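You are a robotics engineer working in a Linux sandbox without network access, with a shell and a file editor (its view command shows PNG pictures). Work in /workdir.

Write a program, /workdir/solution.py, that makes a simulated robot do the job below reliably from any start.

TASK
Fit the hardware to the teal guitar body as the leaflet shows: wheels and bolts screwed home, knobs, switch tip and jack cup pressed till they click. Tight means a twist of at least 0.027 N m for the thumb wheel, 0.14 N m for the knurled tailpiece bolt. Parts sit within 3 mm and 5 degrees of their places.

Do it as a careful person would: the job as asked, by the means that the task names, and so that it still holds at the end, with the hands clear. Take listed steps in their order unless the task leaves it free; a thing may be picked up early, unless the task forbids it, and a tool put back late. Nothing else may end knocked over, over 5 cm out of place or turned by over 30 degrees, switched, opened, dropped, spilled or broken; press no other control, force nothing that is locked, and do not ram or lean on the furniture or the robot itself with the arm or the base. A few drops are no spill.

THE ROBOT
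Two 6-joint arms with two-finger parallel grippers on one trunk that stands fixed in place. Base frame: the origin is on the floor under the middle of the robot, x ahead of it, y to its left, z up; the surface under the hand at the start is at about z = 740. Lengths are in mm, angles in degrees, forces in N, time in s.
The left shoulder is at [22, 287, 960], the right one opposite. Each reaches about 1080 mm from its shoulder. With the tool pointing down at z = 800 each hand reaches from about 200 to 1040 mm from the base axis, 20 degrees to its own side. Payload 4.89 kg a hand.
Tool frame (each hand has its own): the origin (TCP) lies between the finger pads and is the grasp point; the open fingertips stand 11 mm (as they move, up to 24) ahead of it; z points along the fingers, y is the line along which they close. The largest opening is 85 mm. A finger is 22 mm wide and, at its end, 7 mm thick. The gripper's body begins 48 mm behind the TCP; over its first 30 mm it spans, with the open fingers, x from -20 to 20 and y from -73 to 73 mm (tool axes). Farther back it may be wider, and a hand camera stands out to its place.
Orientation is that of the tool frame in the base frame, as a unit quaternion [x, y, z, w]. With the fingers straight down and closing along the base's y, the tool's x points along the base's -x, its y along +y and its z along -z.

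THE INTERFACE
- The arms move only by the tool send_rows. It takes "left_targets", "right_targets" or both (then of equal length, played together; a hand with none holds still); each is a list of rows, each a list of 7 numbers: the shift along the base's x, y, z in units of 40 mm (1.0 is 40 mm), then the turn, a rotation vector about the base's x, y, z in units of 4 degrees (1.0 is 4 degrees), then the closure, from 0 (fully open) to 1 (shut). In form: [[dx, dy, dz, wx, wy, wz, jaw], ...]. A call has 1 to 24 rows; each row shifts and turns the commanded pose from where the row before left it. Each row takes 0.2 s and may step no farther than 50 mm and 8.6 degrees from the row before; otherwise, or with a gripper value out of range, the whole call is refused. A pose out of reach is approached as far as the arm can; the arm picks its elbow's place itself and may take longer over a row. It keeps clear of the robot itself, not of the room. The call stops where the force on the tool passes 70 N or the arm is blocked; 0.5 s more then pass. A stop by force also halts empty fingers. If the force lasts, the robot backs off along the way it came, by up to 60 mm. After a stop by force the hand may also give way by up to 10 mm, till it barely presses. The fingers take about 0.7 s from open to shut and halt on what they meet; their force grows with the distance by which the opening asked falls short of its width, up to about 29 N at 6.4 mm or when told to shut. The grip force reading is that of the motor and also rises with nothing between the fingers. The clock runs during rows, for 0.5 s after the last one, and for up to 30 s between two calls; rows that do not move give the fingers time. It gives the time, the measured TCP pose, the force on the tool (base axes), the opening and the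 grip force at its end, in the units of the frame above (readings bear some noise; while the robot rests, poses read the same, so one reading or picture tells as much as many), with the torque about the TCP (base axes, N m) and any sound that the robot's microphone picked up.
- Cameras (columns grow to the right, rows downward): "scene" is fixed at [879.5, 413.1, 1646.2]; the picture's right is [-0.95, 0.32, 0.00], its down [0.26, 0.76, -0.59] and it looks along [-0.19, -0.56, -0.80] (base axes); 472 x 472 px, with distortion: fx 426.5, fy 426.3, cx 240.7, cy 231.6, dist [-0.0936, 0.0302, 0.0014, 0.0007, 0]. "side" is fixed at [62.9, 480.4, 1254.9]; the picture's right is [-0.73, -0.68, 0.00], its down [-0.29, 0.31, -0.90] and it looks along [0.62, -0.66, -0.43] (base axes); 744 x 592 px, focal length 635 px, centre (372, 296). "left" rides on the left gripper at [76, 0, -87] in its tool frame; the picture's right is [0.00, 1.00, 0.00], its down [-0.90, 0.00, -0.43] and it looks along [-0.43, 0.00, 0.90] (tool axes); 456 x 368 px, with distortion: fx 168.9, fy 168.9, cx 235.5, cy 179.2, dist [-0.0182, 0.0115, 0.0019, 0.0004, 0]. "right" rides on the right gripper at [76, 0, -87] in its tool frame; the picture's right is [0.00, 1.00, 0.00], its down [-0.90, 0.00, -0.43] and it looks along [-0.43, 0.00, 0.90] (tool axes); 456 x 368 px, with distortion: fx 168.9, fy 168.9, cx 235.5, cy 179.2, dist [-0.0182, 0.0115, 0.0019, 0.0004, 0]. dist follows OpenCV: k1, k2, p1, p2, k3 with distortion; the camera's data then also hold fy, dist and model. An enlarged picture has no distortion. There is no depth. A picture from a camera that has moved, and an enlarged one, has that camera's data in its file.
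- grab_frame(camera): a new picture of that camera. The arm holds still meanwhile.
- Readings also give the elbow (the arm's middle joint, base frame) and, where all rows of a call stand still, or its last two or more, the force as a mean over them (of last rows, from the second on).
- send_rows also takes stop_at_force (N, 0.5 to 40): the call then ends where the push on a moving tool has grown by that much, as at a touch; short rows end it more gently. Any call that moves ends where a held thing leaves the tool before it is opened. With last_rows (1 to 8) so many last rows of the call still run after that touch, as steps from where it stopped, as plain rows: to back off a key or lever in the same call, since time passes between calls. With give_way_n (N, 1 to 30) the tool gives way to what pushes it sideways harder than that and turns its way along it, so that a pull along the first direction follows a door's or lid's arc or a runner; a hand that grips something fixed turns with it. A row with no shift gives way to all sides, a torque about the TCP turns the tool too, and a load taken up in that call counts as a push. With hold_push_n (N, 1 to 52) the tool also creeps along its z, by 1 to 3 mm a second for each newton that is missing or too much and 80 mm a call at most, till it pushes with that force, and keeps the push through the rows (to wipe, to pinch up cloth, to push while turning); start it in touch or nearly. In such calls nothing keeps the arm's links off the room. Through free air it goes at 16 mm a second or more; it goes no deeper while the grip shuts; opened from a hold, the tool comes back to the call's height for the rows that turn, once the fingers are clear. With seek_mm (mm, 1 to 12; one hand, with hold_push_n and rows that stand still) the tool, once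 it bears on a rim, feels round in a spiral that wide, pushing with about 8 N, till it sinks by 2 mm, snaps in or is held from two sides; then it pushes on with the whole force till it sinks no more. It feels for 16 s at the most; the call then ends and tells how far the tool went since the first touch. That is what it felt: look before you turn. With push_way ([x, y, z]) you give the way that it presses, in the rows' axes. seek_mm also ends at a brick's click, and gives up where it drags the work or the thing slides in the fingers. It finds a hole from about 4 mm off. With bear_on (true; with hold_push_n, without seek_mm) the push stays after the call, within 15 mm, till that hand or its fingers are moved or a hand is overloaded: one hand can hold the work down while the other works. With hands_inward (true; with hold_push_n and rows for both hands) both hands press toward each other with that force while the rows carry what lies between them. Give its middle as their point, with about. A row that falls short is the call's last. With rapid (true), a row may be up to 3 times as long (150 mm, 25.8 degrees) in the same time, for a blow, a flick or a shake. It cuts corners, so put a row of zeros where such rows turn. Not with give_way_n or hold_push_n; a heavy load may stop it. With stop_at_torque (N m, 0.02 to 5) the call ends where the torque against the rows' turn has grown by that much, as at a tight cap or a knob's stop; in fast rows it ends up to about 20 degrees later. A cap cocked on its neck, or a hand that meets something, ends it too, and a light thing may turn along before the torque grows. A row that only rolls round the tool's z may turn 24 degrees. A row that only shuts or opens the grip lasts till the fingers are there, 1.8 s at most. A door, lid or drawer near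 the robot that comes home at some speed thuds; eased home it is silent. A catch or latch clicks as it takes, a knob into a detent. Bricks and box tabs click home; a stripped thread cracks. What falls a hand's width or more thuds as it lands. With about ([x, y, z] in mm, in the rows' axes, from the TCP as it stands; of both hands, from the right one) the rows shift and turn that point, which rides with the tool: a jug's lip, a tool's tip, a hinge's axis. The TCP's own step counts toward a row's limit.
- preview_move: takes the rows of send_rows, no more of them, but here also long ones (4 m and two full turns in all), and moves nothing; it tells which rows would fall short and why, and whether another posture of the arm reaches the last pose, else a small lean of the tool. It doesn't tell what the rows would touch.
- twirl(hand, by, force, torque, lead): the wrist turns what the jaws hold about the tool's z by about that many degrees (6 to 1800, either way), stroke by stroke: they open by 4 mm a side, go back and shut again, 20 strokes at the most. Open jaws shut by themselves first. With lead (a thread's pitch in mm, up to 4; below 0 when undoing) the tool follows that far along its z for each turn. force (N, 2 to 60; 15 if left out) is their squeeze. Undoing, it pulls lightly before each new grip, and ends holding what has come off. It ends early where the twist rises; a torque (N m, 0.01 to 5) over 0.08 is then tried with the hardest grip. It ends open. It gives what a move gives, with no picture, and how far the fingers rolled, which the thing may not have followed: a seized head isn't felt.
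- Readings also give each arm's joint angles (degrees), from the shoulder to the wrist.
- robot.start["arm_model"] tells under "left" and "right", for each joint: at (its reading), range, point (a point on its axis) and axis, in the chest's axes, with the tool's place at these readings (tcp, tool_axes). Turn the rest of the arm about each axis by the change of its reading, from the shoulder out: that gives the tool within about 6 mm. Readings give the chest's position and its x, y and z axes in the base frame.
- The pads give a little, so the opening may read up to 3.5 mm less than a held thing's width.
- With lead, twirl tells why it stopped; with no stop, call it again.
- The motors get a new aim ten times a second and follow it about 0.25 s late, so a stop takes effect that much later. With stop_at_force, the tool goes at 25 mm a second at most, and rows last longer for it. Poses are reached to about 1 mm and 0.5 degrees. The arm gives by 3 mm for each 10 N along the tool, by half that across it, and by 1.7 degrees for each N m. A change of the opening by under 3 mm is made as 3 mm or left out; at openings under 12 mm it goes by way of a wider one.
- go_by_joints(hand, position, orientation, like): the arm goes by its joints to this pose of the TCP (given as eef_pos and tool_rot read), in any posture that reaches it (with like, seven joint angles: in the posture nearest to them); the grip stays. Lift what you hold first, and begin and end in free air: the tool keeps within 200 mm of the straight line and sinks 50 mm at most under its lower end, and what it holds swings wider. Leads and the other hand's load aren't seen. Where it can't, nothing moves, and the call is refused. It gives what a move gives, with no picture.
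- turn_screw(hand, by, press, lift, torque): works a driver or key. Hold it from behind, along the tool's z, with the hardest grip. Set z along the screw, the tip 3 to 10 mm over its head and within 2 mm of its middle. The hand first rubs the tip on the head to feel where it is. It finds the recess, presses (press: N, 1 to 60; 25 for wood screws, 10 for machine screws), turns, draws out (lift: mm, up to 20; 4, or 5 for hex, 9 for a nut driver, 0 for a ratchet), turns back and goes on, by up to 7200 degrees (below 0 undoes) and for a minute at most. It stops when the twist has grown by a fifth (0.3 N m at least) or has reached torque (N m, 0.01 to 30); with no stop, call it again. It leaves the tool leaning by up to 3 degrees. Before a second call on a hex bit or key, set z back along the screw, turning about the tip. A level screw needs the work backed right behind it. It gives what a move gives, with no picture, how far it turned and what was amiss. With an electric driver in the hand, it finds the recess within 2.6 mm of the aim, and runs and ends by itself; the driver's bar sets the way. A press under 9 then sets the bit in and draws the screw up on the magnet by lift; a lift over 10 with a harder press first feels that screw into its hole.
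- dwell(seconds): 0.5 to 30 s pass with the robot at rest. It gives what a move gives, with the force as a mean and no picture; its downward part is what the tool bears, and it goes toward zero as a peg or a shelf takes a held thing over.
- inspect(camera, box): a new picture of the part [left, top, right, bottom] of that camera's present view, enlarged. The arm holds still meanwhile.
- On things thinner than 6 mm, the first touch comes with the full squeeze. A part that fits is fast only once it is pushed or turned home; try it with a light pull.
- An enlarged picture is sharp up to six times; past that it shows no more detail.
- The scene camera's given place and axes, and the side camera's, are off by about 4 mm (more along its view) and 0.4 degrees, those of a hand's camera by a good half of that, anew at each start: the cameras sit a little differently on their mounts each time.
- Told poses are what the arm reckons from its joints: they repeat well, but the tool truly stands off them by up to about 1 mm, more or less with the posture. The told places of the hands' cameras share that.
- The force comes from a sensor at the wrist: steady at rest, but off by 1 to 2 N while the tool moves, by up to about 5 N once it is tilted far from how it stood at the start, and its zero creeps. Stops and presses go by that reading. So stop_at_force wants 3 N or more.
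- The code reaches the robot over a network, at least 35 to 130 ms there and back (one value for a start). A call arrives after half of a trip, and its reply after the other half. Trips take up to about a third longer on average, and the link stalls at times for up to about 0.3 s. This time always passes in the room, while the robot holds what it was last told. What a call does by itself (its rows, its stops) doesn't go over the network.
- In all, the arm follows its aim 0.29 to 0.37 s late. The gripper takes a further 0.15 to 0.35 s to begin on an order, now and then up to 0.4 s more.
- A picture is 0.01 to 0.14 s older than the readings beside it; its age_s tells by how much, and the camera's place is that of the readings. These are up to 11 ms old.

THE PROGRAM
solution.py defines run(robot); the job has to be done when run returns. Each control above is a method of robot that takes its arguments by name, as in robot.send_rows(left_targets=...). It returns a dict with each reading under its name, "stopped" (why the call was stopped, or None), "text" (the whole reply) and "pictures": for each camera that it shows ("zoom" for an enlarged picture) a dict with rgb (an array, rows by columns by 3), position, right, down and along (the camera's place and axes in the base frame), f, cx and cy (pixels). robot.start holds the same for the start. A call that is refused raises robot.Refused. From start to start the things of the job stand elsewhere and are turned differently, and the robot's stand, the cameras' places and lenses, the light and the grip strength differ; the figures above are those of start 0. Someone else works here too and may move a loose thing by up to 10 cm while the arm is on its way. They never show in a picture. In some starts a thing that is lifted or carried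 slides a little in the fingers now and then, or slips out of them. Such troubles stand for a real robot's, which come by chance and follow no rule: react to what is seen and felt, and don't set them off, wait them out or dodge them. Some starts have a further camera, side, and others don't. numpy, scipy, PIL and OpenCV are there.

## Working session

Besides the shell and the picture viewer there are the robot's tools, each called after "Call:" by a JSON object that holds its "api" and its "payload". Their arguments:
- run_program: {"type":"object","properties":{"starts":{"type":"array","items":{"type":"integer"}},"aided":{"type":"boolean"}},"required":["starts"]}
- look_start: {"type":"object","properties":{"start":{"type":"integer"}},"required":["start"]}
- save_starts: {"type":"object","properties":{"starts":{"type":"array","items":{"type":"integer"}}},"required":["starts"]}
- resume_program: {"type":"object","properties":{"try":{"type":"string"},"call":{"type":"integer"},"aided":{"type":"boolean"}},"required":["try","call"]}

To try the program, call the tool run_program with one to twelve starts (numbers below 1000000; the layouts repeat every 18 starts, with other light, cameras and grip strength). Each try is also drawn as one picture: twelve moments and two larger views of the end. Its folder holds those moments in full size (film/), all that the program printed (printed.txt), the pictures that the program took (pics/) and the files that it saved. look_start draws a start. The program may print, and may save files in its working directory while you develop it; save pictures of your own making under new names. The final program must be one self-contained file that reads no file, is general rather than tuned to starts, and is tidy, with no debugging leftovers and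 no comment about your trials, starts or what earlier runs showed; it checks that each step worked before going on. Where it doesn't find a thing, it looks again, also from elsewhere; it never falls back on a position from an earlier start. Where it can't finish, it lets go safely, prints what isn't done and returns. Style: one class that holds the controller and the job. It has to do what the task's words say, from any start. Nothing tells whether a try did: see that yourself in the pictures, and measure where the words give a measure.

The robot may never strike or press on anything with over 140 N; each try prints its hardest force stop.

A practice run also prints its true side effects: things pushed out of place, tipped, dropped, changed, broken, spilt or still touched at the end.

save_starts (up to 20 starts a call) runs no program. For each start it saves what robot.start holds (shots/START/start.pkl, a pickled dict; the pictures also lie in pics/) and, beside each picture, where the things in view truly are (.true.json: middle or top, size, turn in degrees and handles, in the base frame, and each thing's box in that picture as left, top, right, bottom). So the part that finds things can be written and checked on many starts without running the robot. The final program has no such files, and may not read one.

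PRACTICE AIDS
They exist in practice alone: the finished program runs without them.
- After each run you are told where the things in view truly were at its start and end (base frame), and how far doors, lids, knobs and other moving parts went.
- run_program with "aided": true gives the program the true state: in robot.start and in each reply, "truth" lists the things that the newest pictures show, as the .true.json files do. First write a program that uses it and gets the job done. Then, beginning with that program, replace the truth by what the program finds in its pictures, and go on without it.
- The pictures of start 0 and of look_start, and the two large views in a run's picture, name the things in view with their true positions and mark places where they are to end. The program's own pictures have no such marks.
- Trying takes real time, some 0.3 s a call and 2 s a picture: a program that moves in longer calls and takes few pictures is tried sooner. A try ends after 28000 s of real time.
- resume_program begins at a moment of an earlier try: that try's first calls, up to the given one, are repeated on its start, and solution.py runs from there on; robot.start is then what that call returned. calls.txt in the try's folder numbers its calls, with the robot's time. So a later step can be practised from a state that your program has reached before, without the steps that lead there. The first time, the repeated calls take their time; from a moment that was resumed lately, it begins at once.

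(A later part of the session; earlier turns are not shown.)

```bash
cd /workdir; cat src/25_models.py src/30_vision.py
```

```text
def placed(planes, pose):
    """Half spaces of a solid that stands at this pose."""
    normals = planes[:, :3] @ pose[:3, :3].T
    return np.c_[normals, planes[:, 3] - normals @ pose[:3, 3]]


def hardware(name, count, solids, marks=(), spacing=0.7, **facts):
    model = shape(solids, marks, spacing)
    vars(model).update(name=name, count=count, long=False, rests=(0,), pitch=0, clicks=False,
                       height=model.points[:, 2].max(), radius=norm(model.points[:, :2], axis=1).max())
    vars(model).update(facts)
    return model


def fingertip(opening):
    """How far the fingertips stand ahead of the TCP."""
    return np.interp(opening, (9, 25, 42, 64, 85), (24, 23.4, 21.7, 17.5, 10.5))


def grid(*axes):
    return np.stack(np.meshgrid(*axes), axis=-1).reshape(-1, len(axes))


def hand_points(width, opening):
    """Points of a hand whose fingers close from an opening to a width, in the tool frame."""
    tip = fingertip(width)
    half = np.vstack([
        grid(np.linspace(-11, 11, 9), np.linspace(width / 2 + 0.5, opening / 2 + 7, 5), tip - np.r_[0, 4, 9, 16, 25]),
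        grid((-18, 0, 18), opening / 2 + np.r_[0, 10, 22], [tip - 35]),
        grid((-25, 0, 25), (0, 25, 50, 75), [-43]),
        grid((-70, -40, 45), (0, 40), (-72, -140, -210)),
        grid((60, 85, 110), (0, 20), (-70, -100, -130))])
    return np.vstack([half, half * (1, -1, 1)])


def finger_hulls(opening):
    """Half spaces of the two fingers and the palm, in the tool frame."""
    tip = fingertip(opening)
    pads = [hull(box(11, 3.7, 0, side * (opening / 2 + 3.7)), [(0.1, tip - 38), (0.1, tip)]) for side in (-1, 1)]
    links = [hull(box(18, 12, 0, side * (opening / 2 + 13)), [(0.1, -60), (0.1, tip - 36)]) for side in (-1, 1)]
    return pads + links + [hull(box(20, 73), [(0.1, -80), (0.1, -48)])]


def assembly(things, marks=(), spacing=1.5):
    """One model of several upright things, each given as (place, model)."""
    return shape([(np.add(core, at[:2]), [(radius, height + at[2], crease) for radius, height, crease in profile])
                  for at, model in things for core, profile in model.solids], marks, spacing)


# ---------------------------------------------------------------- the job

TABLE = 740.0

# rests: the tilts at which a loose part can lie, the likeliest first. The fingers close on its width
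# between the heights floor and hold. Over its site, its foot is first guided at the height entry,
# is let go at the height release and ends at the height seat.
PICKUP = hardware("pickup", 2, [(box(38.5, 13.5), [(0.5, 0, 0), (3, 1, 0), (4, 3.5, 0), (4, 24.5, 0), (3, 27, 0), (0.5, 28, 0)])],
                  [(dot(x), 2.6, 28.2) for x in np.arange(-25, 26, 10)], 1.5, long=True,
                  width=35, floor=15, hold=25, entry=0, release=-11.5, seat=-17)
WHEEL = hardware("thumb wheel", 2, [(dot(), [(9.9, 0, 1), (9.9, 4.5, 0), (9.5, 5, 1)])], [(dot(), 2.3, 5)],
                 width=20, floor=0.8, hold=4.5, entry=21, release=7, seat=3.4, pitch=0.7, twist=0.027)
BRIDGE = hardware("bridge", 1, [(bar(37.5), [(6.5, 0, 1), (6.5, 9.3, 1)]), (box(30, 2), [(0.3, 9.3, 0), (0.3, 13, 1)])],
                  [(dot(x), 2.5, 9.3) for x in (-37, 37)], 1.0, long=True,
                  width=13, floor=1.5, hold=9, entry=21, release=8.5, seat=8.4)
TAILPIECE = hardware("tailpiece", 1, [(bar(42), [(9, 0, 1), (9, 13, 1)])], [(dot(x), 4.5, 13) for x in (-41, 41)], 1.0,
                     long=True, width=18, floor=2, hold=12, entry=0, release=0, seat=0)
BOLT = hardware("tailpiece bolt", 2,
                [(dot(), [(3.95, 0, 1), (3.95, 22.8, 0)]), (dot(), [(9.95, 22.8, 1), (9.95, 30, 0), (9.2, 31, 1)])],
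                rests=(75, 180), width=20, floor=23.8, hold=30, entry=13, release=-1, seat=-9.7, pitch=1.25, twist=0.14)
ORANGE_KNOB, BLACK_KNOB = (
    hardware(colour + " knob", 2, [(dot(), [(12.5, 0, 1), (12.5, 1.5, 0)]), (dot(), [(11.8, 1.5, 0), (11.4, 14.5, 0), (10.5, 16, 1)])],
             [(dot(), 3.1, 0)], rests=(0, 94, 180), width=23.5, floor=4, hold=14, entry=14, release=8.5, seat=3.5, clicks=True)
    for colour in ("orange", "black"))
RING = hardware("switch ring", 1, [(dot(), [(17.5, 0, 1), (17.5, 2, 1)])], [(dot(), 6.3, 2)],
                width=35, floor=-2, hold=2, entry=7, release=4.5, seat=0)
TIP = hardware("switch tip", 1, [(dot(), [(4.85, 0, 1), (6, 10.5, 0), (6, 15.8, 1), (3.9, 18, 0)])], [(dot(), 1.9, 0)], 0.5,
               rests=(84, 0), width=12, floor=7, hold=14, entry=22, release=16.5, seat=10.5, clicks=True)
CUP = hardware("jack cup", 1, [(dot(), [(9.15, 0, 1), (9.15, 15, 0)]), (dot(), [(14, 15, 1), (14, 17.4, 0), (13.45, 18, 1)])],
               [(dot(), 3.2, 22)], rests=(72, 180, 0), width=28, floor=13, hold=17.5, entry=0, release=-10, seat=-15, clicks=True)
HARDWARE = [PICKUP, WHEEL, BRIDGE, TAILPIECE, BOLT, ORANGE_KNOB, BLACK_KNOB, RING, TIP, CUP]

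# The body's frame lies on its top face, midway between the tailpiece holes; the neck is toward -y.
BODY_HEIGHT = 45
BODY_OUTLINE = [(116, -320), (99, -322), (54, -294), (29, -297), (29, -218), (-29, -218), (-29, -297), (-36, -297), (-50, -269),
                (-117, -267), (-131, -235), (-110, -129), (-121, -98), (-156, -39), (-165, 10), (-150, 68), (-103, 105), (-25, 126),
                (62, 121), (119, 97), (148, 69), (164, 15), (149, -54), (122, -103), (114, -140), (143, -239), (144, -267)]
NECK_POCKET, POCKET_DEPTH = box(29, 39.5, 0, -257.5), 16
MAT_OUTLINE, MAT_HEIGHT = box(170, 230, 0, -100), 3
BODY_MIDDLE = (0, -98, 0)
CAVITIES, POSTS, HOLES = [(0, -88), (0, -184)], [(-37, -46), (37, -46)], [(-41, 0), (41, 0)]
ORANGE_POTS, BLACK_POTS = [(-98, -66), (-125, -21)], [(-85, 12), (-112, 57)]
SWITCH, JACK = (83, -246), (-45, 82)
SPARE_PLACES = [(45, 62), (10, 72), (100, -10), (-20, -135)]
BODY_MARKS = [(box(38.65, 13.65, *at), 4.35, 0) for at in CAVITIES] + [(dot(*at), 4.3, 0) for at in HOLES] + [(dot(*JACK), 9.5, 0)]

CAVITY = shape([], [(box(38.65, 13.65), 4.35, 0)], 1.0)
POST = shape([(dot(), [(2, 0, 1), (2, 20.1, 0), (1.1, 21, 1)])], spacing=0.4)
POST_PAIR = assembly([((x, 0, z), model) for x in (-37, 37) for model, z in ((POST, 0), (WHEEL, WHEEL.seat))], spacing=0.6)
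HOLE_PAIR = shape([], [(dot(*at), 4.3, 0) for at in HOLES], 0.5)
TAILPIECE_HOLE = shape([], [(dot(), 4.5, 13)], 0.5)
POT = shape([(hexagon(12), [(0, 0, 0), (0, 3, 1)]), (dot(), [(3, 3, 0), (3, 13.2, 1), (2.2, 14, 1)])], spacing=0.4)
LEVER = shape([(dot(), [(6, 0, 1), (6, 6.15, 0), (5.15, 7, 1)]), (dot(), [(1.75, 7, 0), (1.75, 21.5, 0), (1.25, 22, 1)])],
              spacing=0.4)
JACK_HOLE = shape([], [(dot(), 9.5, 0)])
STUDS = [((*at, 0), model) for model, places in ((POST, POSTS), (POT, ORANGE_POTS + BLACK_POTS), (LEVER, [SWITCH])) for at in places]

# The leaflet's steps: the part, its place on the body and the feature that is seen there.
STEPS = [(model, at, feature) for model, places, feature in (
    (PICKUP, CAVITIES, CAVITY), (WHEEL, POSTS, POST), (BRIDGE, [(0, -46)], POST_PAIR), (TAILPIECE, [(0, 0)], HOLE_PAIR),
    (BOLT, HOLES, TAILPIECE_HOLE), (ORANGE_KNOB, ORANGE_POTS, POT), (BLACK_KNOB, BLACK_POTS, POT),
    (RING, [SWITCH], LEVER), (TIP, [SWITCH], LEVER), (CUP, [JACK], JACK_HOLE)) for at in places]

# The tray's frame lies in the middle of its top face.
TRAY_HEIGHT, TRAY_OUTLINE = 16, box(108, 50)
TRAY = shape([(TRAY_OUTLINE, [(0, -TRAY_HEIGHT, 1), (0, 0, 1)])], spacing=2)
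PEGS = shape([(dot(*at), [(radius, 0, 1), (radius, height, 1)]) for at, radius, height in
              [((-80.5, 0), 8, 8), ((-80.5, 0), 6, 15), ((22.5, 25), 2, 10)]
              + [((-32.5, y), radius, height) for y in (-25, 25) for radius, height in ((5, 8), (2, 16))]])
TRAY_SEATS = ([(RING, frame((-80.5, 0, 8))), (TIP, frame((22.5, 25, 0))), (CUP, frame((22.5, -25, -8)))]
              + [(model, frame((x, y, z))) for model, x, z in ((WHEEL, -32.5, 8), (BOLT, 82.5, -13)) for y in (-25, 25)])
LEANING_WHEELS = [[upright((-32.5, y, 0), yaw) @ frame((12, 0, 4.5), (0, 26, 0)) for yaw in range(0, 360, 20)] for y in (-25, 25)]

# The leaflet, with a margin; its frame lies in the middle of its foot, with x pointing to its back.
LEAFLET = shape([(box(100 - x / 2, 220, 92 + x / 2), [(0, 0, 1), (0, 1.73 * x + 25, 1)]) for x in range(0, 150, 10)], spacing=20)

# Where to look for the parts, in the body's frame: the first round, then farther afield.
LOOKOUTS = [(-120, -370), (190, -370), (30, 220), (-150, 180), (200, 180)]
MORE_LOOKOUTS = [(-130, -100), (150, -100), (-100, 450), (200, 450), (40, -420)]


# ---------------------------------------------------------------- vision

COLOUR_WEIGHT = np.array([1.0, 1.5, 1.5])
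EDGE_NOISE, EDGE_CLEAR = 0.5, 2.0


def camera_pose(picture):
    pose = frame(picture["position"])
    pose[:3, :3] = Rotation.from_matrix(np.transpose([picture[axis] for axis in ("right", "down", "along")])).as_matrix()
    return pose


def make_view(picture, pose, screens=()):
    """A picture with its camera; screens are the half spaces of solids that hide things in it."""
    rgb, focal, centre = picture["rgb"], picture["f"], np.array([picture["cx"], picture["cy"]])
    if picture.get("dist") is not None:
        rgb = cv2.undistort(rgb, np.array([[focal, 0, centre[0]], [0, focal, centre[1]], [0, 0, 1]]), np.array(picture["dist"]))
    lab = cv2.GaussianBlur(cv2.cvtColor(rgb.astype(np.float32) / 255, cv2.COLOR_RGB2Lab), (0, 0), 1.0)
    return SimpleNamespace(rgb=rgb, lab=lab, pose=pose, focal=focal, centre=centre, screens=list(screens),
                           size=np.array(rgb.shape[1::-1]), slopes=None)


def project(view, points):
    local = (np.asarray(points, float) - view.pose[:3, 3]) @ view.pose[:3, :3]
    return local[..., :2] / np.maximum(local[..., 2:], 1.0) * view.focal + view.centre


def on_plane(view, pixels, height):
    """Where the rays of these pixels meet a level plane."""
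    flat = (np.asarray(pixels, float) - view.centre) / view.focal
    rays = np.concatenate([flat, np.ones(flat.shape[:-1] + (1,))], axis=-1) @ view.pose[:3, :3].T
    return view.pose[:3, 3] + rays * (height - view.pose[2, 3]) / rays[..., 2:]


def sample(image, pixels):
    return cv2.remap(image, pixels.astype(np.float32), None, cv2.INTER_LINEAR, borderMode=cv2.BORDER_REPLICATE)


def in_sight(view, points):
    pixels = project(view, points)
    seen = np.all((pixels > 3) & (pixels < view.size - 4), axis=-1)
    for planes in view.screens:
        seen &= ~hidden(points, view.pose[:3, 3], planes, -0.6)
    return seen


def edges_in_view(view, model, pose):
    """The model's edge points that the view shows, with their pixels and their normals there."""
    local, tangents = visible_edges(model, apply(inv(pose), view.pose[:3, 3]))
    seen = in_sight(view, apply(pose, local))
    local, tangents = local[seen], tangents[seen]
    pixels = project(view, apply(pose, local))
    along = unit(project(view, apply(pose, local + 0.01 * tangents)) - pixels)
    return local, pixels, np.c_[along[:, 1], -along[:, 0]]


def match_edges(view, pixels, normals, reach):
    """For each edge point, the offset (px) along its normal to the picture's edge, and how clear that is."""
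    steps = np.arange(-reach - 1, reach + 1.01, 0.5)
    line = pixels[:, None] + normals[:, None] * steps[None, :, None]
    along = normals[:, None, ::-1] * (-1.5, 1.5)
    before, middle, after = (sample(view.lab, line + k * along) for k in (-1, 0, 1))
    profile = (before + middle + after) / 3
    slope = norm((profile[:, 2:] - profile[:, :-2]) * COLOUR_WEIGHT, axis=2)
    askew = norm((after - before) * COLOUR_WEIGHT, axis=2)[:, 2:-2] / 3
    left, peak, right, steps = slope[:, :-2], slope[:, 1:-1], slope[:, 2:], steps[2:-2]
    excess = np.maximum(peak - askew - EDGE_NOISE, 0)
    clarity = np.where((peak >= left) & (peak > right), excess / (excess + EDGE_CLEAR), 0)
    best = np.arange(len(pixels)), np.argmax(clarity * np.exp(-0.7 * (steps / reach) ** 2), axis=1)
    bend = np.minimum(left[best] - 2 * peak[best] + right[best], -1e-6)
    return steps[best[1]] + np.clip(0.25 * (left[best] - right[best]) / bend, -0.5, 0.5), clarity[best]


def traced(view, model, pose):
    """The model's edge points, the pixels where they show, and the normals there, weighted by clarity."""
    points, pixels, normals = edges_in_view(view, model, pose)
    offsets, clarity = match_edges(view, pixels, normals, 2)
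    return points, pixels + normals * offsets[:, None], normals * clarity[:, None]


def support(views, model, pose):
    """How well the pictures bear out the model's edges at this pose, from 0 to 1."""
    scores = []
    for view in views:
        _, pixels, normals = edges_in_view(view, model, pose)
        if len(pixels):
            offsets, clarity = match_edges(view, pixels, normals, 2)
            scores += list(np.minimum(clarity * 1.5, 1) * np.exp(-0.5 * (offsets / 1.3) ** 2))
    return np.sum(scores) / max(len(scores), 15)


def refine(views, model, pose, spread, reaches=(6, 4, 3, 2, 2)):
    """Fits the model's edges to the pictures'. spread: the pose's play in its own six axes."""
    start, change = pose, np.zeros(6)
    free = np.flatnonzero(spread)
    prior = np.diag(1 / np.asarray(spread, float)[free] ** 2)
    for reach in reaches:
        rows, offsets, clarity = [], [], []
        for view in views:
            local, pixels, normals = edges_in_view(view, model, pose)
            if len(local):
                nudged = [start @ frame(*(change + 0.01 * np.eye(6)[k]).reshape(2, 3)) for k in free]
                rows.append(np.transpose([((project(view, apply(other, local)) - pixels) * normals).sum(axis=1) * 100
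                                          for other in nudged]))
                for collected, found in zip((offsets, clarity), match_edges(view, pixels, normals, reach)):
                    collected.append(found)
        if not rows:
            break
        rows, offsets, clarity = np.vstack(rows), np.concatenate(offsets), np.concatenate(clarity)
        step = np.zeros(len(free))
        for _ in range(5):
            weights = 0.3 * clarity / (1 + ((offsets - rows @ step) / (0.35 * reach)) ** 2) ** 2
            step = np.linalg.solve(rows.T * weights @ rows + prior, rows.T * weights @ offsets - prior @ change[free])
        change[free] += step
        pose = start @ frame(*change.reshape(2, 3))
    return pose


def edge_maps(view):
    """Clarity of the picture's edges for each of twelve directions."""
    if view.slopes is None:
        across, down = (cv2.Sobel(view.lab, cv2.CV_32F, *order, scale=1 / 8) * COLOUR_WEIGHT.astype(np.float32)
                        for order in ((1, 0), (0, 1)))
        slopes = [norm(across * np.float32(np.cos(a)) + down * np.float32(np.sin(a)), axis=2)
                  for a in np.arange(12) * np.pi / 12]
        excess = [np.maximum(slopes[k] - 1.5 * slopes[k - 6] - EDGE_NOISE, 0) for k in range(12)]
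        view.slopes = np.array([cv2.dilate(e / (e + EDGE_CLEAR), np.ones((2, 2))) for e in excess])
    return view.slopes


def scan(view, model, poses, radius, keep=4):
    """The most promising of these poses when slid by up to radius in their level plane."""
    maps, found = edge_maps(view), []
    for pose in poses:
        _, pixels, normals = edges_in_view(view, model, pose)
        if len(pixels) < 15:
            continue
        thin = slice(None, None, len(pixels) // 160 + 1)
        bins = np.round(np.arctan2(normals[thin, 1], normals[thin, 0]) * 12 / np.pi).astype(int) % 12
        middle = project(view, pose[:3, 3])
        span = int(radius * view.focal / norm(pose[:3, 3] - view.pose[:3, 3])) + 1
        score = np.zeros((2 * span + 1, 2 * span + 1), np.float32)
        for k, (u, v) in zip(bins, np.round(pixels[thin]).astype(int)):
            top, left = max(span - v, 0), max(span - u, 0)
            patch = maps[k, max(v - span, 0):v + span + 1, max(u - span, 0):u + span + 1]
            score[top:top + patch.shape[0], left:left + patch.shape[1]] += patch
        for _ in range(keep):
            v, u = np.unravel_index(score.argmax(), score.shape)
            place = on_plane(view, middle + (u - span, v - span), pose[2, 3])
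            found.append((score[v, u] / len(bins), shifted(pose, place - pose[:3, 3])))
            cv2.circle(score, (int(u), int(v)), 4, 0, -1)
    return [pose for _, pose in sorted(found, key=lambda pair: -pair[0])[:keep]]


def locate(views, model, poses, radius, spread, keep=4):
    """Best fit near the given poses, as (pose, support)."""
    fits = [refine(views, model, pose, spread) for pose in scan(views[0], model, poses, radius, keep)]
    return max(((pose, support(views, model, pose)) for pose in fits), key=lambda fit: fit[1], default=(poses[0], 0.0))
```

```bash
cd /workdir; cat src/35_finding.py src/40_motion.py
```

```text
# ---------------------------------------------------------------- finding things

MAP_CORNER, MAP_SIZE, CELL = np.array([-200, -1200]), (2400, 1700), 4


def teal(lab):
    return (lab[..., 1] < -9) & (abs(lab[..., 2]) < -1.2 * lab[..., 1])


def plan_view(view, image, height):
    """The image laid out on the map at a height, in cells of CELL mm; zero where the view shows nothing."""
    places = grid(*(MAP_CORNER[k] + np.arange(0, MAP_SIZE[1 - k], CELL) for k in (0, 1)), [height])
    shows = in_sight(view, places)
    columns = MAP_SIZE[1] // CELL
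    return sample(image.astype(np.float32), project(view, places).reshape(-1, columns, 2)) * shows.reshape(-1, columns)


def match_patches(plan, patches, height, yaws):
    """Pose and score at which weighted outlines, given as (corners, weight), best cover a plan view."""
    half = int(max(norm(corners, axis=1).max() for corners, _ in patches) / CELL) + 1
    fits = []
    for yaw in yaws:
        pattern = np.zeros((2 * half + 1, 2 * half + 1), np.float32)
        for corners, weight in patches:
            corners = np.dot(corners, upright((0, 0, 0), yaw)[:2, :2].T) / CELL + half
            cv2.fillPoly(pattern, [np.round(corners * 16).astype(np.int32)], weight, shift=4)
        _, score, _, at = cv2.minMaxLoc(cv2.filter2D(plan, -1, pattern / abs(pattern).sum(), borderType=cv2.BORDER_CONSTANT))
        fits.append((upright((*(MAP_CORNER + np.multiply(at, CELL)), height), yaw), score))
    return max(fits, key=lambda fit: fit[1])


def rough_body(view):
    """Pose of the body from its colour and outline, and how well they match."""
    corners = np.array(BODY_OUTLINE, float)
    middle = corners.mean(axis=0)
    plan = plan_view(view, teal(view.lab) * 2 - 1, TABLE + BODY_HEIGHT)
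    pose, score = match_patches(plan, [((corners - middle) * 1.2, -1), (corners - middle, 1)], TABLE + BODY_HEIGHT, range(0, 360, 4))
    return pose @ frame((*-middle, 0)), score


def mosaic(views, point, half, cell=0.6):
    """Joins pictures taken from one place into a view straight down on a square round a point."""
    pose = frame(views[0].pose[:3, 3], (180, 0, 0))
    local, size = apply(inv(pose), point), int(2 * half / cell)
    picture = {"f": local[2] / cell, "cx": size / 2 - local[0] / cell, "cy": size / 2 - local[1] / cell,
               "rgb": np.zeros((size, size, 3), np.uint8)}
    places = on_plane(make_view(picture, pose), grid(np.arange(size), np.arange(size)), point[2]).reshape(size, size, 3)
    total, weights = 0, 0
    for view in views:
        pixels = project(view, places)
        weight = np.clip(np.minimum(pixels, view.size - 1 - pixels).min(axis=-1, keepdims=True), 0.01, 30)
        total, weights = total + weight * sample(view.rgb, pixels), weights + weight
    picture["rgb"] = np.round(total / weights).astype(np.uint8)
    return make_view(picture, pose, views[0].screens)


def woodness(view):
    """From 1 where the picture has the table's colour to -1 where it is grey or white."""
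    yellow = view.lab[..., 2]
    return np.clip(5 * (yellow / np.percentile(yellow, 88) - 0.55), -1, 1)


def find_leaflet(view):
    """Pose of the middle of the leaflet's foot, with x pointing to its back, and how well it matches."""
    paper = -woodness(view)
    paper[(paper > 0) & (view.lab[..., 0] < 0.7 * np.percentile(view.lab[..., 0], 70))] = 0
    patches = [(box(12, 208, 13), 1), (box(12, 210, -13), -1)]
    patches += [(box(12, 18, 13, side * y), weight) for side in (-1, 1) for y, weight in ((192, 3), (236, -3))]
    return match_patches(plan_view(view, paper, TABLE), patches, TABLE, range(-40, 41, 2))


def find_table_end(view, middle):
    """The y at which the table ends to the right of a point, and how clear that edge is."""
    column, row = ((middle[:2] - MAP_CORNER) / CELL).astype(int)
    profile = plan_view(view, woodness(view), TABLE)[:row, column - 35:column + 45].mean(axis=1)
    steps = np.convolve(profile, np.repeat([0.1, -0.1], 5), "valid")
    return MAP_CORNER[1] + CELL * (steps.argmax() + 4.5), steps.max()


def tones(view):
    """Yellowness and lightness of each pixel, as shares of the wood's."""
    tone = view.lab[..., 2] / (view.lab[..., 0] + 16)
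    wood = tone > min(0.2, np.percentile(tone, 98))
    return tone / np.median(tone[wood]), view.lab[..., 0] / np.median(view.lab[..., 0][wood])


def silhouette(view, model, pose):
    mask = np.zeros(view.size[::-1], np.uint8)
    for core, profile in model.solids:
        points = apply(pose, np.vstack([ring(core, radius, height, 3)[0] for radius, height, _ in profile]))
        cv2.fillConvexPoly(mask, cv2.convexHull(np.round(project(view, points)).astype(np.int32)), 1)
    return mask


def stencil(mask):
    """Weights that compare a silhouette with a band round it."""
    band = cv2.dilate(mask, np.ones((13, 13))) - cv2.dilate(mask, np.ones((3, 3)))
    return (mask / max(mask.sum(), 1) - band / max(band.sum(), 1)).astype(np.float32)


def resting(model, tilt, yaw):
    """Pose of a part that rests on a level face, with its middle over the origin."""
    pose = upright((0, 0, 0), yaw) @ frame(turn=(0, tilt, 0)) @ frame((0, 0, -model.height / 2))
    return raised(pose, -apply(pose, model.points)[:, 2].min())


def blobs(view, likeness, model, tilt, count):
    """Pixels and yaws at which a resting part's silhouette best covers the pixels that are like it."""
    below = frame((*view.pose[:2, 3], TABLE))
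    half = int(view.focal * (max(model.radius, model.height) + 10) / (view.pose[2, 3] - TABLE))
    patch = SimpleNamespace(**{**vars(view), "centre": np.array([half, half]), "size": np.array([2 * half + 1] * 2)})
    yaws = range(0, 180, 10) if model.long or tilt % 180 else [0]
    scores = np.array([cv2.filter2D(likeness, -1, stencil(silhouette(patch, model, below @ resting(model, tilt, yaw))))
                       for yaw in yaws])
    best, found = scores.max(axis=0), []
    while len(found) < count and best.max() > 0.3:
        row, column = np.unravel_index(best.argmax(), best.shape)
        found.append(((column, row), yaws[scores[:, row, column].argmax()]))
        cv2.circle(best, (int(column), int(row)), half // 2, 0, -1)
    return found


def is_orange(view, mask):
    return np.percentile((tones(view)[0] + view.lab[..., 1] / 5)[cv2.erode(mask, np.ones((3, 3))) > 0], 85) > 2.5


def overlap(one, other):
    """Whether the middle of either part lies within the other."""
    return any((planes @ inv(a.pose) @ b.pose @ (0, 0, b.model.height / 2, 1)).max() < 4
               for a, b in ((one, other), (other, one)) for planes in a.model.hulls)


def play(model, pose):
    """How far a loose part's pose is left free in a fit."""
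    return (3, 3, 0.7, 0, 0, 4 * model.long) if abs(pose[2, 2]) > 0.99 else (3, 3, 2, 6, 6, 0)


# ---------------------------------------------------------------- the robot

HANDS = ("right", "left")
LIFT, ATTEMPTS = 45, 6
HUBS = [(0, -90), (-60, 0), (-100, 150)]


class Trouble(Exception):
    """A step that did not work."""


def leg(start, end, stride=48):
    """Poses of an eased move, a row apart; the wrist never turns through its back."""
    first, last = tool_angles(start), tool_angles(end)
    rows = max(norm(end[:3, 3] - start[:3, 3]) / stride, norm(last - first) / 8.2)
    steps = np.linspace(0, 1, int(1.35 * rows) + 2)[1:]
    poses = []
    for share in 0.4 * steps + 0.3 * (1 - np.cos(np.pi * steps)):
        yaw, tilt, side = first + share * (last - first)
        poses.append(upright(start[:3, 3] + share * (end - start)[:3, 3], yaw) @ frame(turn=(0, tilt, 0))
                     @ frame(turn=(side, 0, 0)) @ frame(turn=(0, 180, 0)))
    return poses


def legs(way, stride=48):
    return [pose for start, end in zip(way, way[1:]) if not np.allclose(start, end, atol=0.01) for pose in leg(start, end, stride)]


def rolls(start, turn):
    """Poses, a row apart, of a roll about the tool's z."""
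    return [start @ frame(turn=(0, 0, part)) for part in np.linspace(0, turn, int(abs(turn) / 22) + 2)[1:]]


def closure_for(opening):
    return float(np.clip(1 - opening / 85, 0, 1))


def cells(points):
    return np.clip(np.round(np.asarray(points)[..., :2] - MAP_CORNER), 0, np.subtract(MAP_SIZE[::-1], 1)).astype(np.int32)


def ground(terrain, points):
    at = cells(points)
    return terrain[at[..., 1], at[..., 0]]


class Fitter:
    """The controller and the job."""

    def __init__(self, robot):
        self.robot, self.state = robot, robot.start
        self.aim = {hand: self.pose(hand) for hand in HANDS}
        self.closure = dict.fromkeys(HANDS, 0.0)
        self.mount = {hand: inv(self.pose(hand)) @ camera_pose(robot.start["pictures"][hand]) for hand in HANDS}
        self.mount_error = dict.fromkeys(HANDS, frame())
        self.calibrated = set()
        self.body = self.mat = self.tray = self.leaflet = None
        self.table_end = MAP_CORNER[1]
        self.loose, self.fitted, self.mistaken = [], [], []
        self.hand, self.held, self.last_seen = None, None, None
        self.clicked = False
        self.solved = {}

    # ---- moving

    def pose(self, hand):
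        pose = frame(self.state[hand + "_eef_pos"])
        pose[:3, :3] = Rotation.from_quat(self.state[hand + "_tool_rot"]).as_matrix()
        return pose

    def note(self, reply):
        self.state = reply
        self.clicked |= "snap" in reply["text"] or "click" in reply["text"]
        return reply["stopped"]

    def follow(self, hand, poses, still=0, **options):
        """Takes the tool through poses that lie a row apart; tells why it was stopped, if it was."""
        poses = [self.aim[hand]] + poses + (poses or [self.aim[hand]])[-1:] * still
        rows = [[*map(float, np.r_[(b - a)[:3, 3] / 40, turn_between(a, b) / 4]), self.closure[hand]]
                for a, b in zip(poses, poses[1:])]
        for k in range(0, len(rows), 24):
            if self.note(self.robot.send_rows(**{hand + "_targets": rows[k:k + 24]}, **options)):
                self.aim[hand] = self.pose(hand)
                return self.state["stopped"]
        self.aim[hand] = poses[-1]
        return None

    def move(self, hand, *targets, stride=48, still=0):
        """A move in free air. The aim is kept in step with the readings, whose scatter is averaged out."""
        if stopped := self.follow(hand, legs([self.aim[hand], *targets], stride), still):
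            raise Trouble(f"the arm was stopped ({stopped})")
        aim, pose = self.aim[hand], self.pose(hand)
        if still:
            shift, turn = (error * (1 if norm(error) > scatter else 0.35)
                           for error, scatter in (((pose - aim)[:3, 3], 1.4), (turn_between(aim, pose), 0.8)))
            self.debug("   off", (pose - aim)[:3, 3], turn_between(aim, pose))
            self.aim[hand] = frame(aim[:3, 3] + shift, turn) @ shifted(aim, -aim[:3, 3])

    def rise(self, height, stride=25, still=0):
        self.move(self.hand, raised(self.aim[self.hand], height), stride=stride, still=still)

    def sink(self, height, step, force):
        """Lowers the TCP straight to a height; tells whether it met something on the way."""
        hand, start = self.hand, self.aim[self.hand]
        drop = start[2, 3] - height
        depths = np.linspace(0, drop, int(abs(drop) / step) + 2)[1:]
        met = self.follow(hand, [raised(start, -depth) for depth in depths], stop_at_force=force)
        if met and "as was asked" in met:
            self.aim[hand] = raised(start, self.pose(hand)[2, 3] - start[2, 3])
        return bool(met)

    def set_jaws(self, opening):
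        self.closure[self.hand] = closure_for(opening)
        self.follow(self.hand, [], still=1)
        return self.state[self.hand + "_width"]

    # ---- keeping clear

    def faces(self):
        """Corners of the level faces above the table, from the highest down."""
        faces = ((self.body, BODY_OUTLINE, 0), (self.body, NECK_POCKET, -POCKET_DEPTH),
                 (self.tray, TRAY_OUTLINE, 0), (self.mat, MAT_OUTLINE, 0))
        return [apply(pose, [(x, y, z) for x, y in corners]) for pose, corners, z in faces if pose is not None]

    def standing(self, without=None):
        """Poses and models of all that is known to stand on the table, the tray and the body."""
        things = [(part.pose, part.model) for part in self.loose if part is not without]
        things += [(pose, model) for pose, model in ((self.tray, PEGS), (self.leaflet, LEAFLET)) if pose is not None]
        return things + [(self.body @ frame(at), model) for at, model in STUDS + self.fitted if self.body is not None]

    def terrain(self, without=None):
        """Map of heights, in cells of 1 mm, with the walls behind the leaflet and at the table's end."""
        columns = self.faces()
        for pose, model in self.standing(without):
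            for core, profile in model.solids:
                points = apply(pose, np.vstack([ring(core, r + 1, z, model.spacing + 2)[0] for r, z, _ in profile]))
                columns.append(np.maximum(points[ConvexHull(points[:, :2]).vertices], (-np.inf, -np.inf, points[:, 2].max())))
        if self.leaflet is not None:
            walls = box(300, 1000, self.leaflet[0, 3] + 510), box(2000, 300, 0, self.table_end - 315)
            columns += [np.c_[wall, [2000] * 4] for wall in walls]
        terrain = np.full(MAP_SIZE, TABLE, np.float32)
        for corners in sorted(columns, key=lambda corners: corners[0, 2]):
            cv2.fillPoly(terrain, [cells(corners)], float(corners[0, 2]))
        return terrain

    def reaches(self, hand, pose):
        """Whether the arm gets there, well inside its limits and clear of the wall at the table's end."""
        key = hand, pose.round(2).tobytes()
        if key not in self.solved:
            self.solved[key] = arm_solve(self.robot.start["arm_model"][hand], shifted(pose, -np.array(self.state["chest position"])))
        if self.solved[key] is None:
            return False
        angles, points = self.solved[key]
        return (angles[3] > 18 and abs(angles[6]) < 168 and 25 < abs(angles[5]) < 155
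                and points[3:, 1].min() > self.table_end + 68)

    def route(self, hand, target, opening=None):
        """Corners of a clear way for the hand and what it holds, or None. Both ends are met from above."""
        start, width = self.aim[hand], self.state[hand + "_width"]
        terrain = cv2.dilate(self.terrain(self.held), np.ones((21, 21)))
        points = hand_points(min(width, opening or width), max(width, opening or width))
        if self.held:
            points = np.vstack([points, apply(self.held.in_hand, self.held.model.points[::3])])

        def high(pose, height):
            return raised(pose, max(height - apply(pose, points)[:, 2].min(), 0))

        def over(pose, place):
            return shifted(pose, (*(place - pose[:3, 3])[:2], 0))

        ways = [[high(start, z), high(target, z)] for z in (TABLE + 55, TABLE + 85, TABLE + 130)]
        for at in HUBS if self.body is not None else ():
            hub = apply(self.body, (*at, 0))
            ways += [[first, over(first, hub), over(last, hub), last] for first, last in ways[1:3]]
        for way in ways:
            swept = np.vstack([apply(pose, points) for pose in legs(way, 12) or way])
            if (swept[:, 2] > ground(terrain, swept) + 10).all() and all(self.reaches(hand, pose) for pose in legs(way)[1:]):
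                return way + [target]
        return None

    def travel(self, hand, target, opening=None):
        """Brings a hand to a pose in free air, after the other one has made room; sets the jaws on the way."""
        if hand != self.hand:
            self.park(HANDS[1 - HANDS.index(hand)])
            self.hand = hand
        way = self.route(hand, target, opening)
        if way is None:
            raise Trouble("there is no clear way")
        if opening is not None and abs(opening - self.state[hand + "_width"]) > 1.5:
            if not np.allclose(way[0], self.aim[hand]):
                self.move(hand, way[0])
            self.closure[hand] = closure_for(opening)
        self.move(hand, *way, still=1)

    def park(self, hand):
        y = 420 if hand == "left" else -350 if self.leaflet is None else max(-480, self.table_end + 220)
        home = tool_pose((480 if hand == "left" else 400, y, 1000))
        if norm((home - self.aim[hand])[:3, 3]) > 20:
            self.move(hand, *self.route(hand, home) or [raised(self.aim[hand], 100)])

    # ---- looking

    def look(self, hand, points, margin):
        """Enlarged picture of some points and a margin (mm) round them."""
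        lens, tool = self.robot.start["pictures"][hand], self.pose(hand)
        local = apply(inv(tool @ self.mount[hand] @ self.mount_error[hand]), np.atleast_2d(points))
        low, high = ((local[:, :2] + side * margin) / local[:, 2:] * lens["f"] + (lens["cx"], lens["cy"]) for side in (-1, 1))
        size = np.array(lens["rgb"].shape[1::-1])
        extent = size * np.clip(((high.max(axis=0) - low.min(axis=0)) / size).max(), 1 / 6, 1) / 2
        middle = np.clip((high.max(axis=0) + low.min(axis=0)) / 2, extent, size - extent)
        picture = self.robot.inspect(camera=hand, box=[*map(float, np.r_[middle - extent, middle + extent])])["pictures"]["zoom"]
        camera = camera_pose(picture)
        camera[:3, 3] = tool[:3, 3] - camera[:3, :3] @ inv(self.mount[hand])[:3, 3]
        screens = [placed(planes, tool) for planes in finger_hulls(self.state[hand + "_width"])]
        return make_view(picture, camera @ self.mount_error[hand], screens)

    def viewpoint(self, point, distance, yaw, tilt=0, slant=15):
        """Tool pose whose camera sees a point from a distance, slant degrees off the tool's z."""
        pose = tool_pose(point, yaw, tilt)
        ray = np.array([-np.sin(np.radians(slant)), 0, np.cos(np.radians(slant))])
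        return pose @ frame(-ray * distance - self.mount["right"][:3, 3])

    def calibrate(self, hand):
        """Finds how the hand's camera really sits by seeing the tailpiece holes from several sides."""
        sightings = []
        for yaws, distance in (((0, 20, -20), 320), ((0, 20, -20), 160), ((80, 60, 40), 160), ((-80, -60, -40), 160)):
            poses = [self.viewpoint(self.body[:3, 3], distance, yaw, tilt, 25) for tilt in (0, -15, -25) for yaw in yaws]
            pose = next((pose for pose in poses if self.reaches(hand, pose) and self.route(hand, pose)), None)
            if pose is not None:
                self.travel(hand, pose, 85)
                view = self.look(hand, apply(self.body, HOLE_PAIR.points), 14)
                found, score = locate([view], HOLE_PAIR, [raised(self.body, z) for z in range(-9, 10, 2)], 14, (5, 5, 6, 0, 0, 2))
                self.debug('holes', (found - self.body)[:3, 3], score, view=view, fits=[(HOLE_PAIR, found)])
                if score > 0.5:
                    sightings.append((view, *traced(view, HOLE_PAIR, found)))
        if len(sightings) < 3:
            raise Trouble("the tailpiece holes are not to be seen")

        def misfit(x):
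            errors = [x[:6] / (2, 2, 4, 0.2, 0.2, 0.2)]
            for view, points, pixels, normals in sightings:
                moved = SimpleNamespace(**{**vars(view), "pose": view.pose @ frame(x[:3], x[3:6])})
                body = self.body @ upright((*x[6:8], 0), x[8])
                errors.append(((project(moved, apply(body, points)) - pixels) * normals).sum(axis=1))
            return np.concatenate(errors)

        x = least_squares(misfit, np.zeros(9), loss="soft_l1").x
        self.debug("calibrate", hand, len(sightings), x, np.std(misfit(x)))
        self.mount_error[hand] = self.mount_error[hand] @ frame(x[:3], x[3:6])
        self.body = self.body @ upright((*x[6:8], 0), x[8])
        self.calibrated.add(hand)
```

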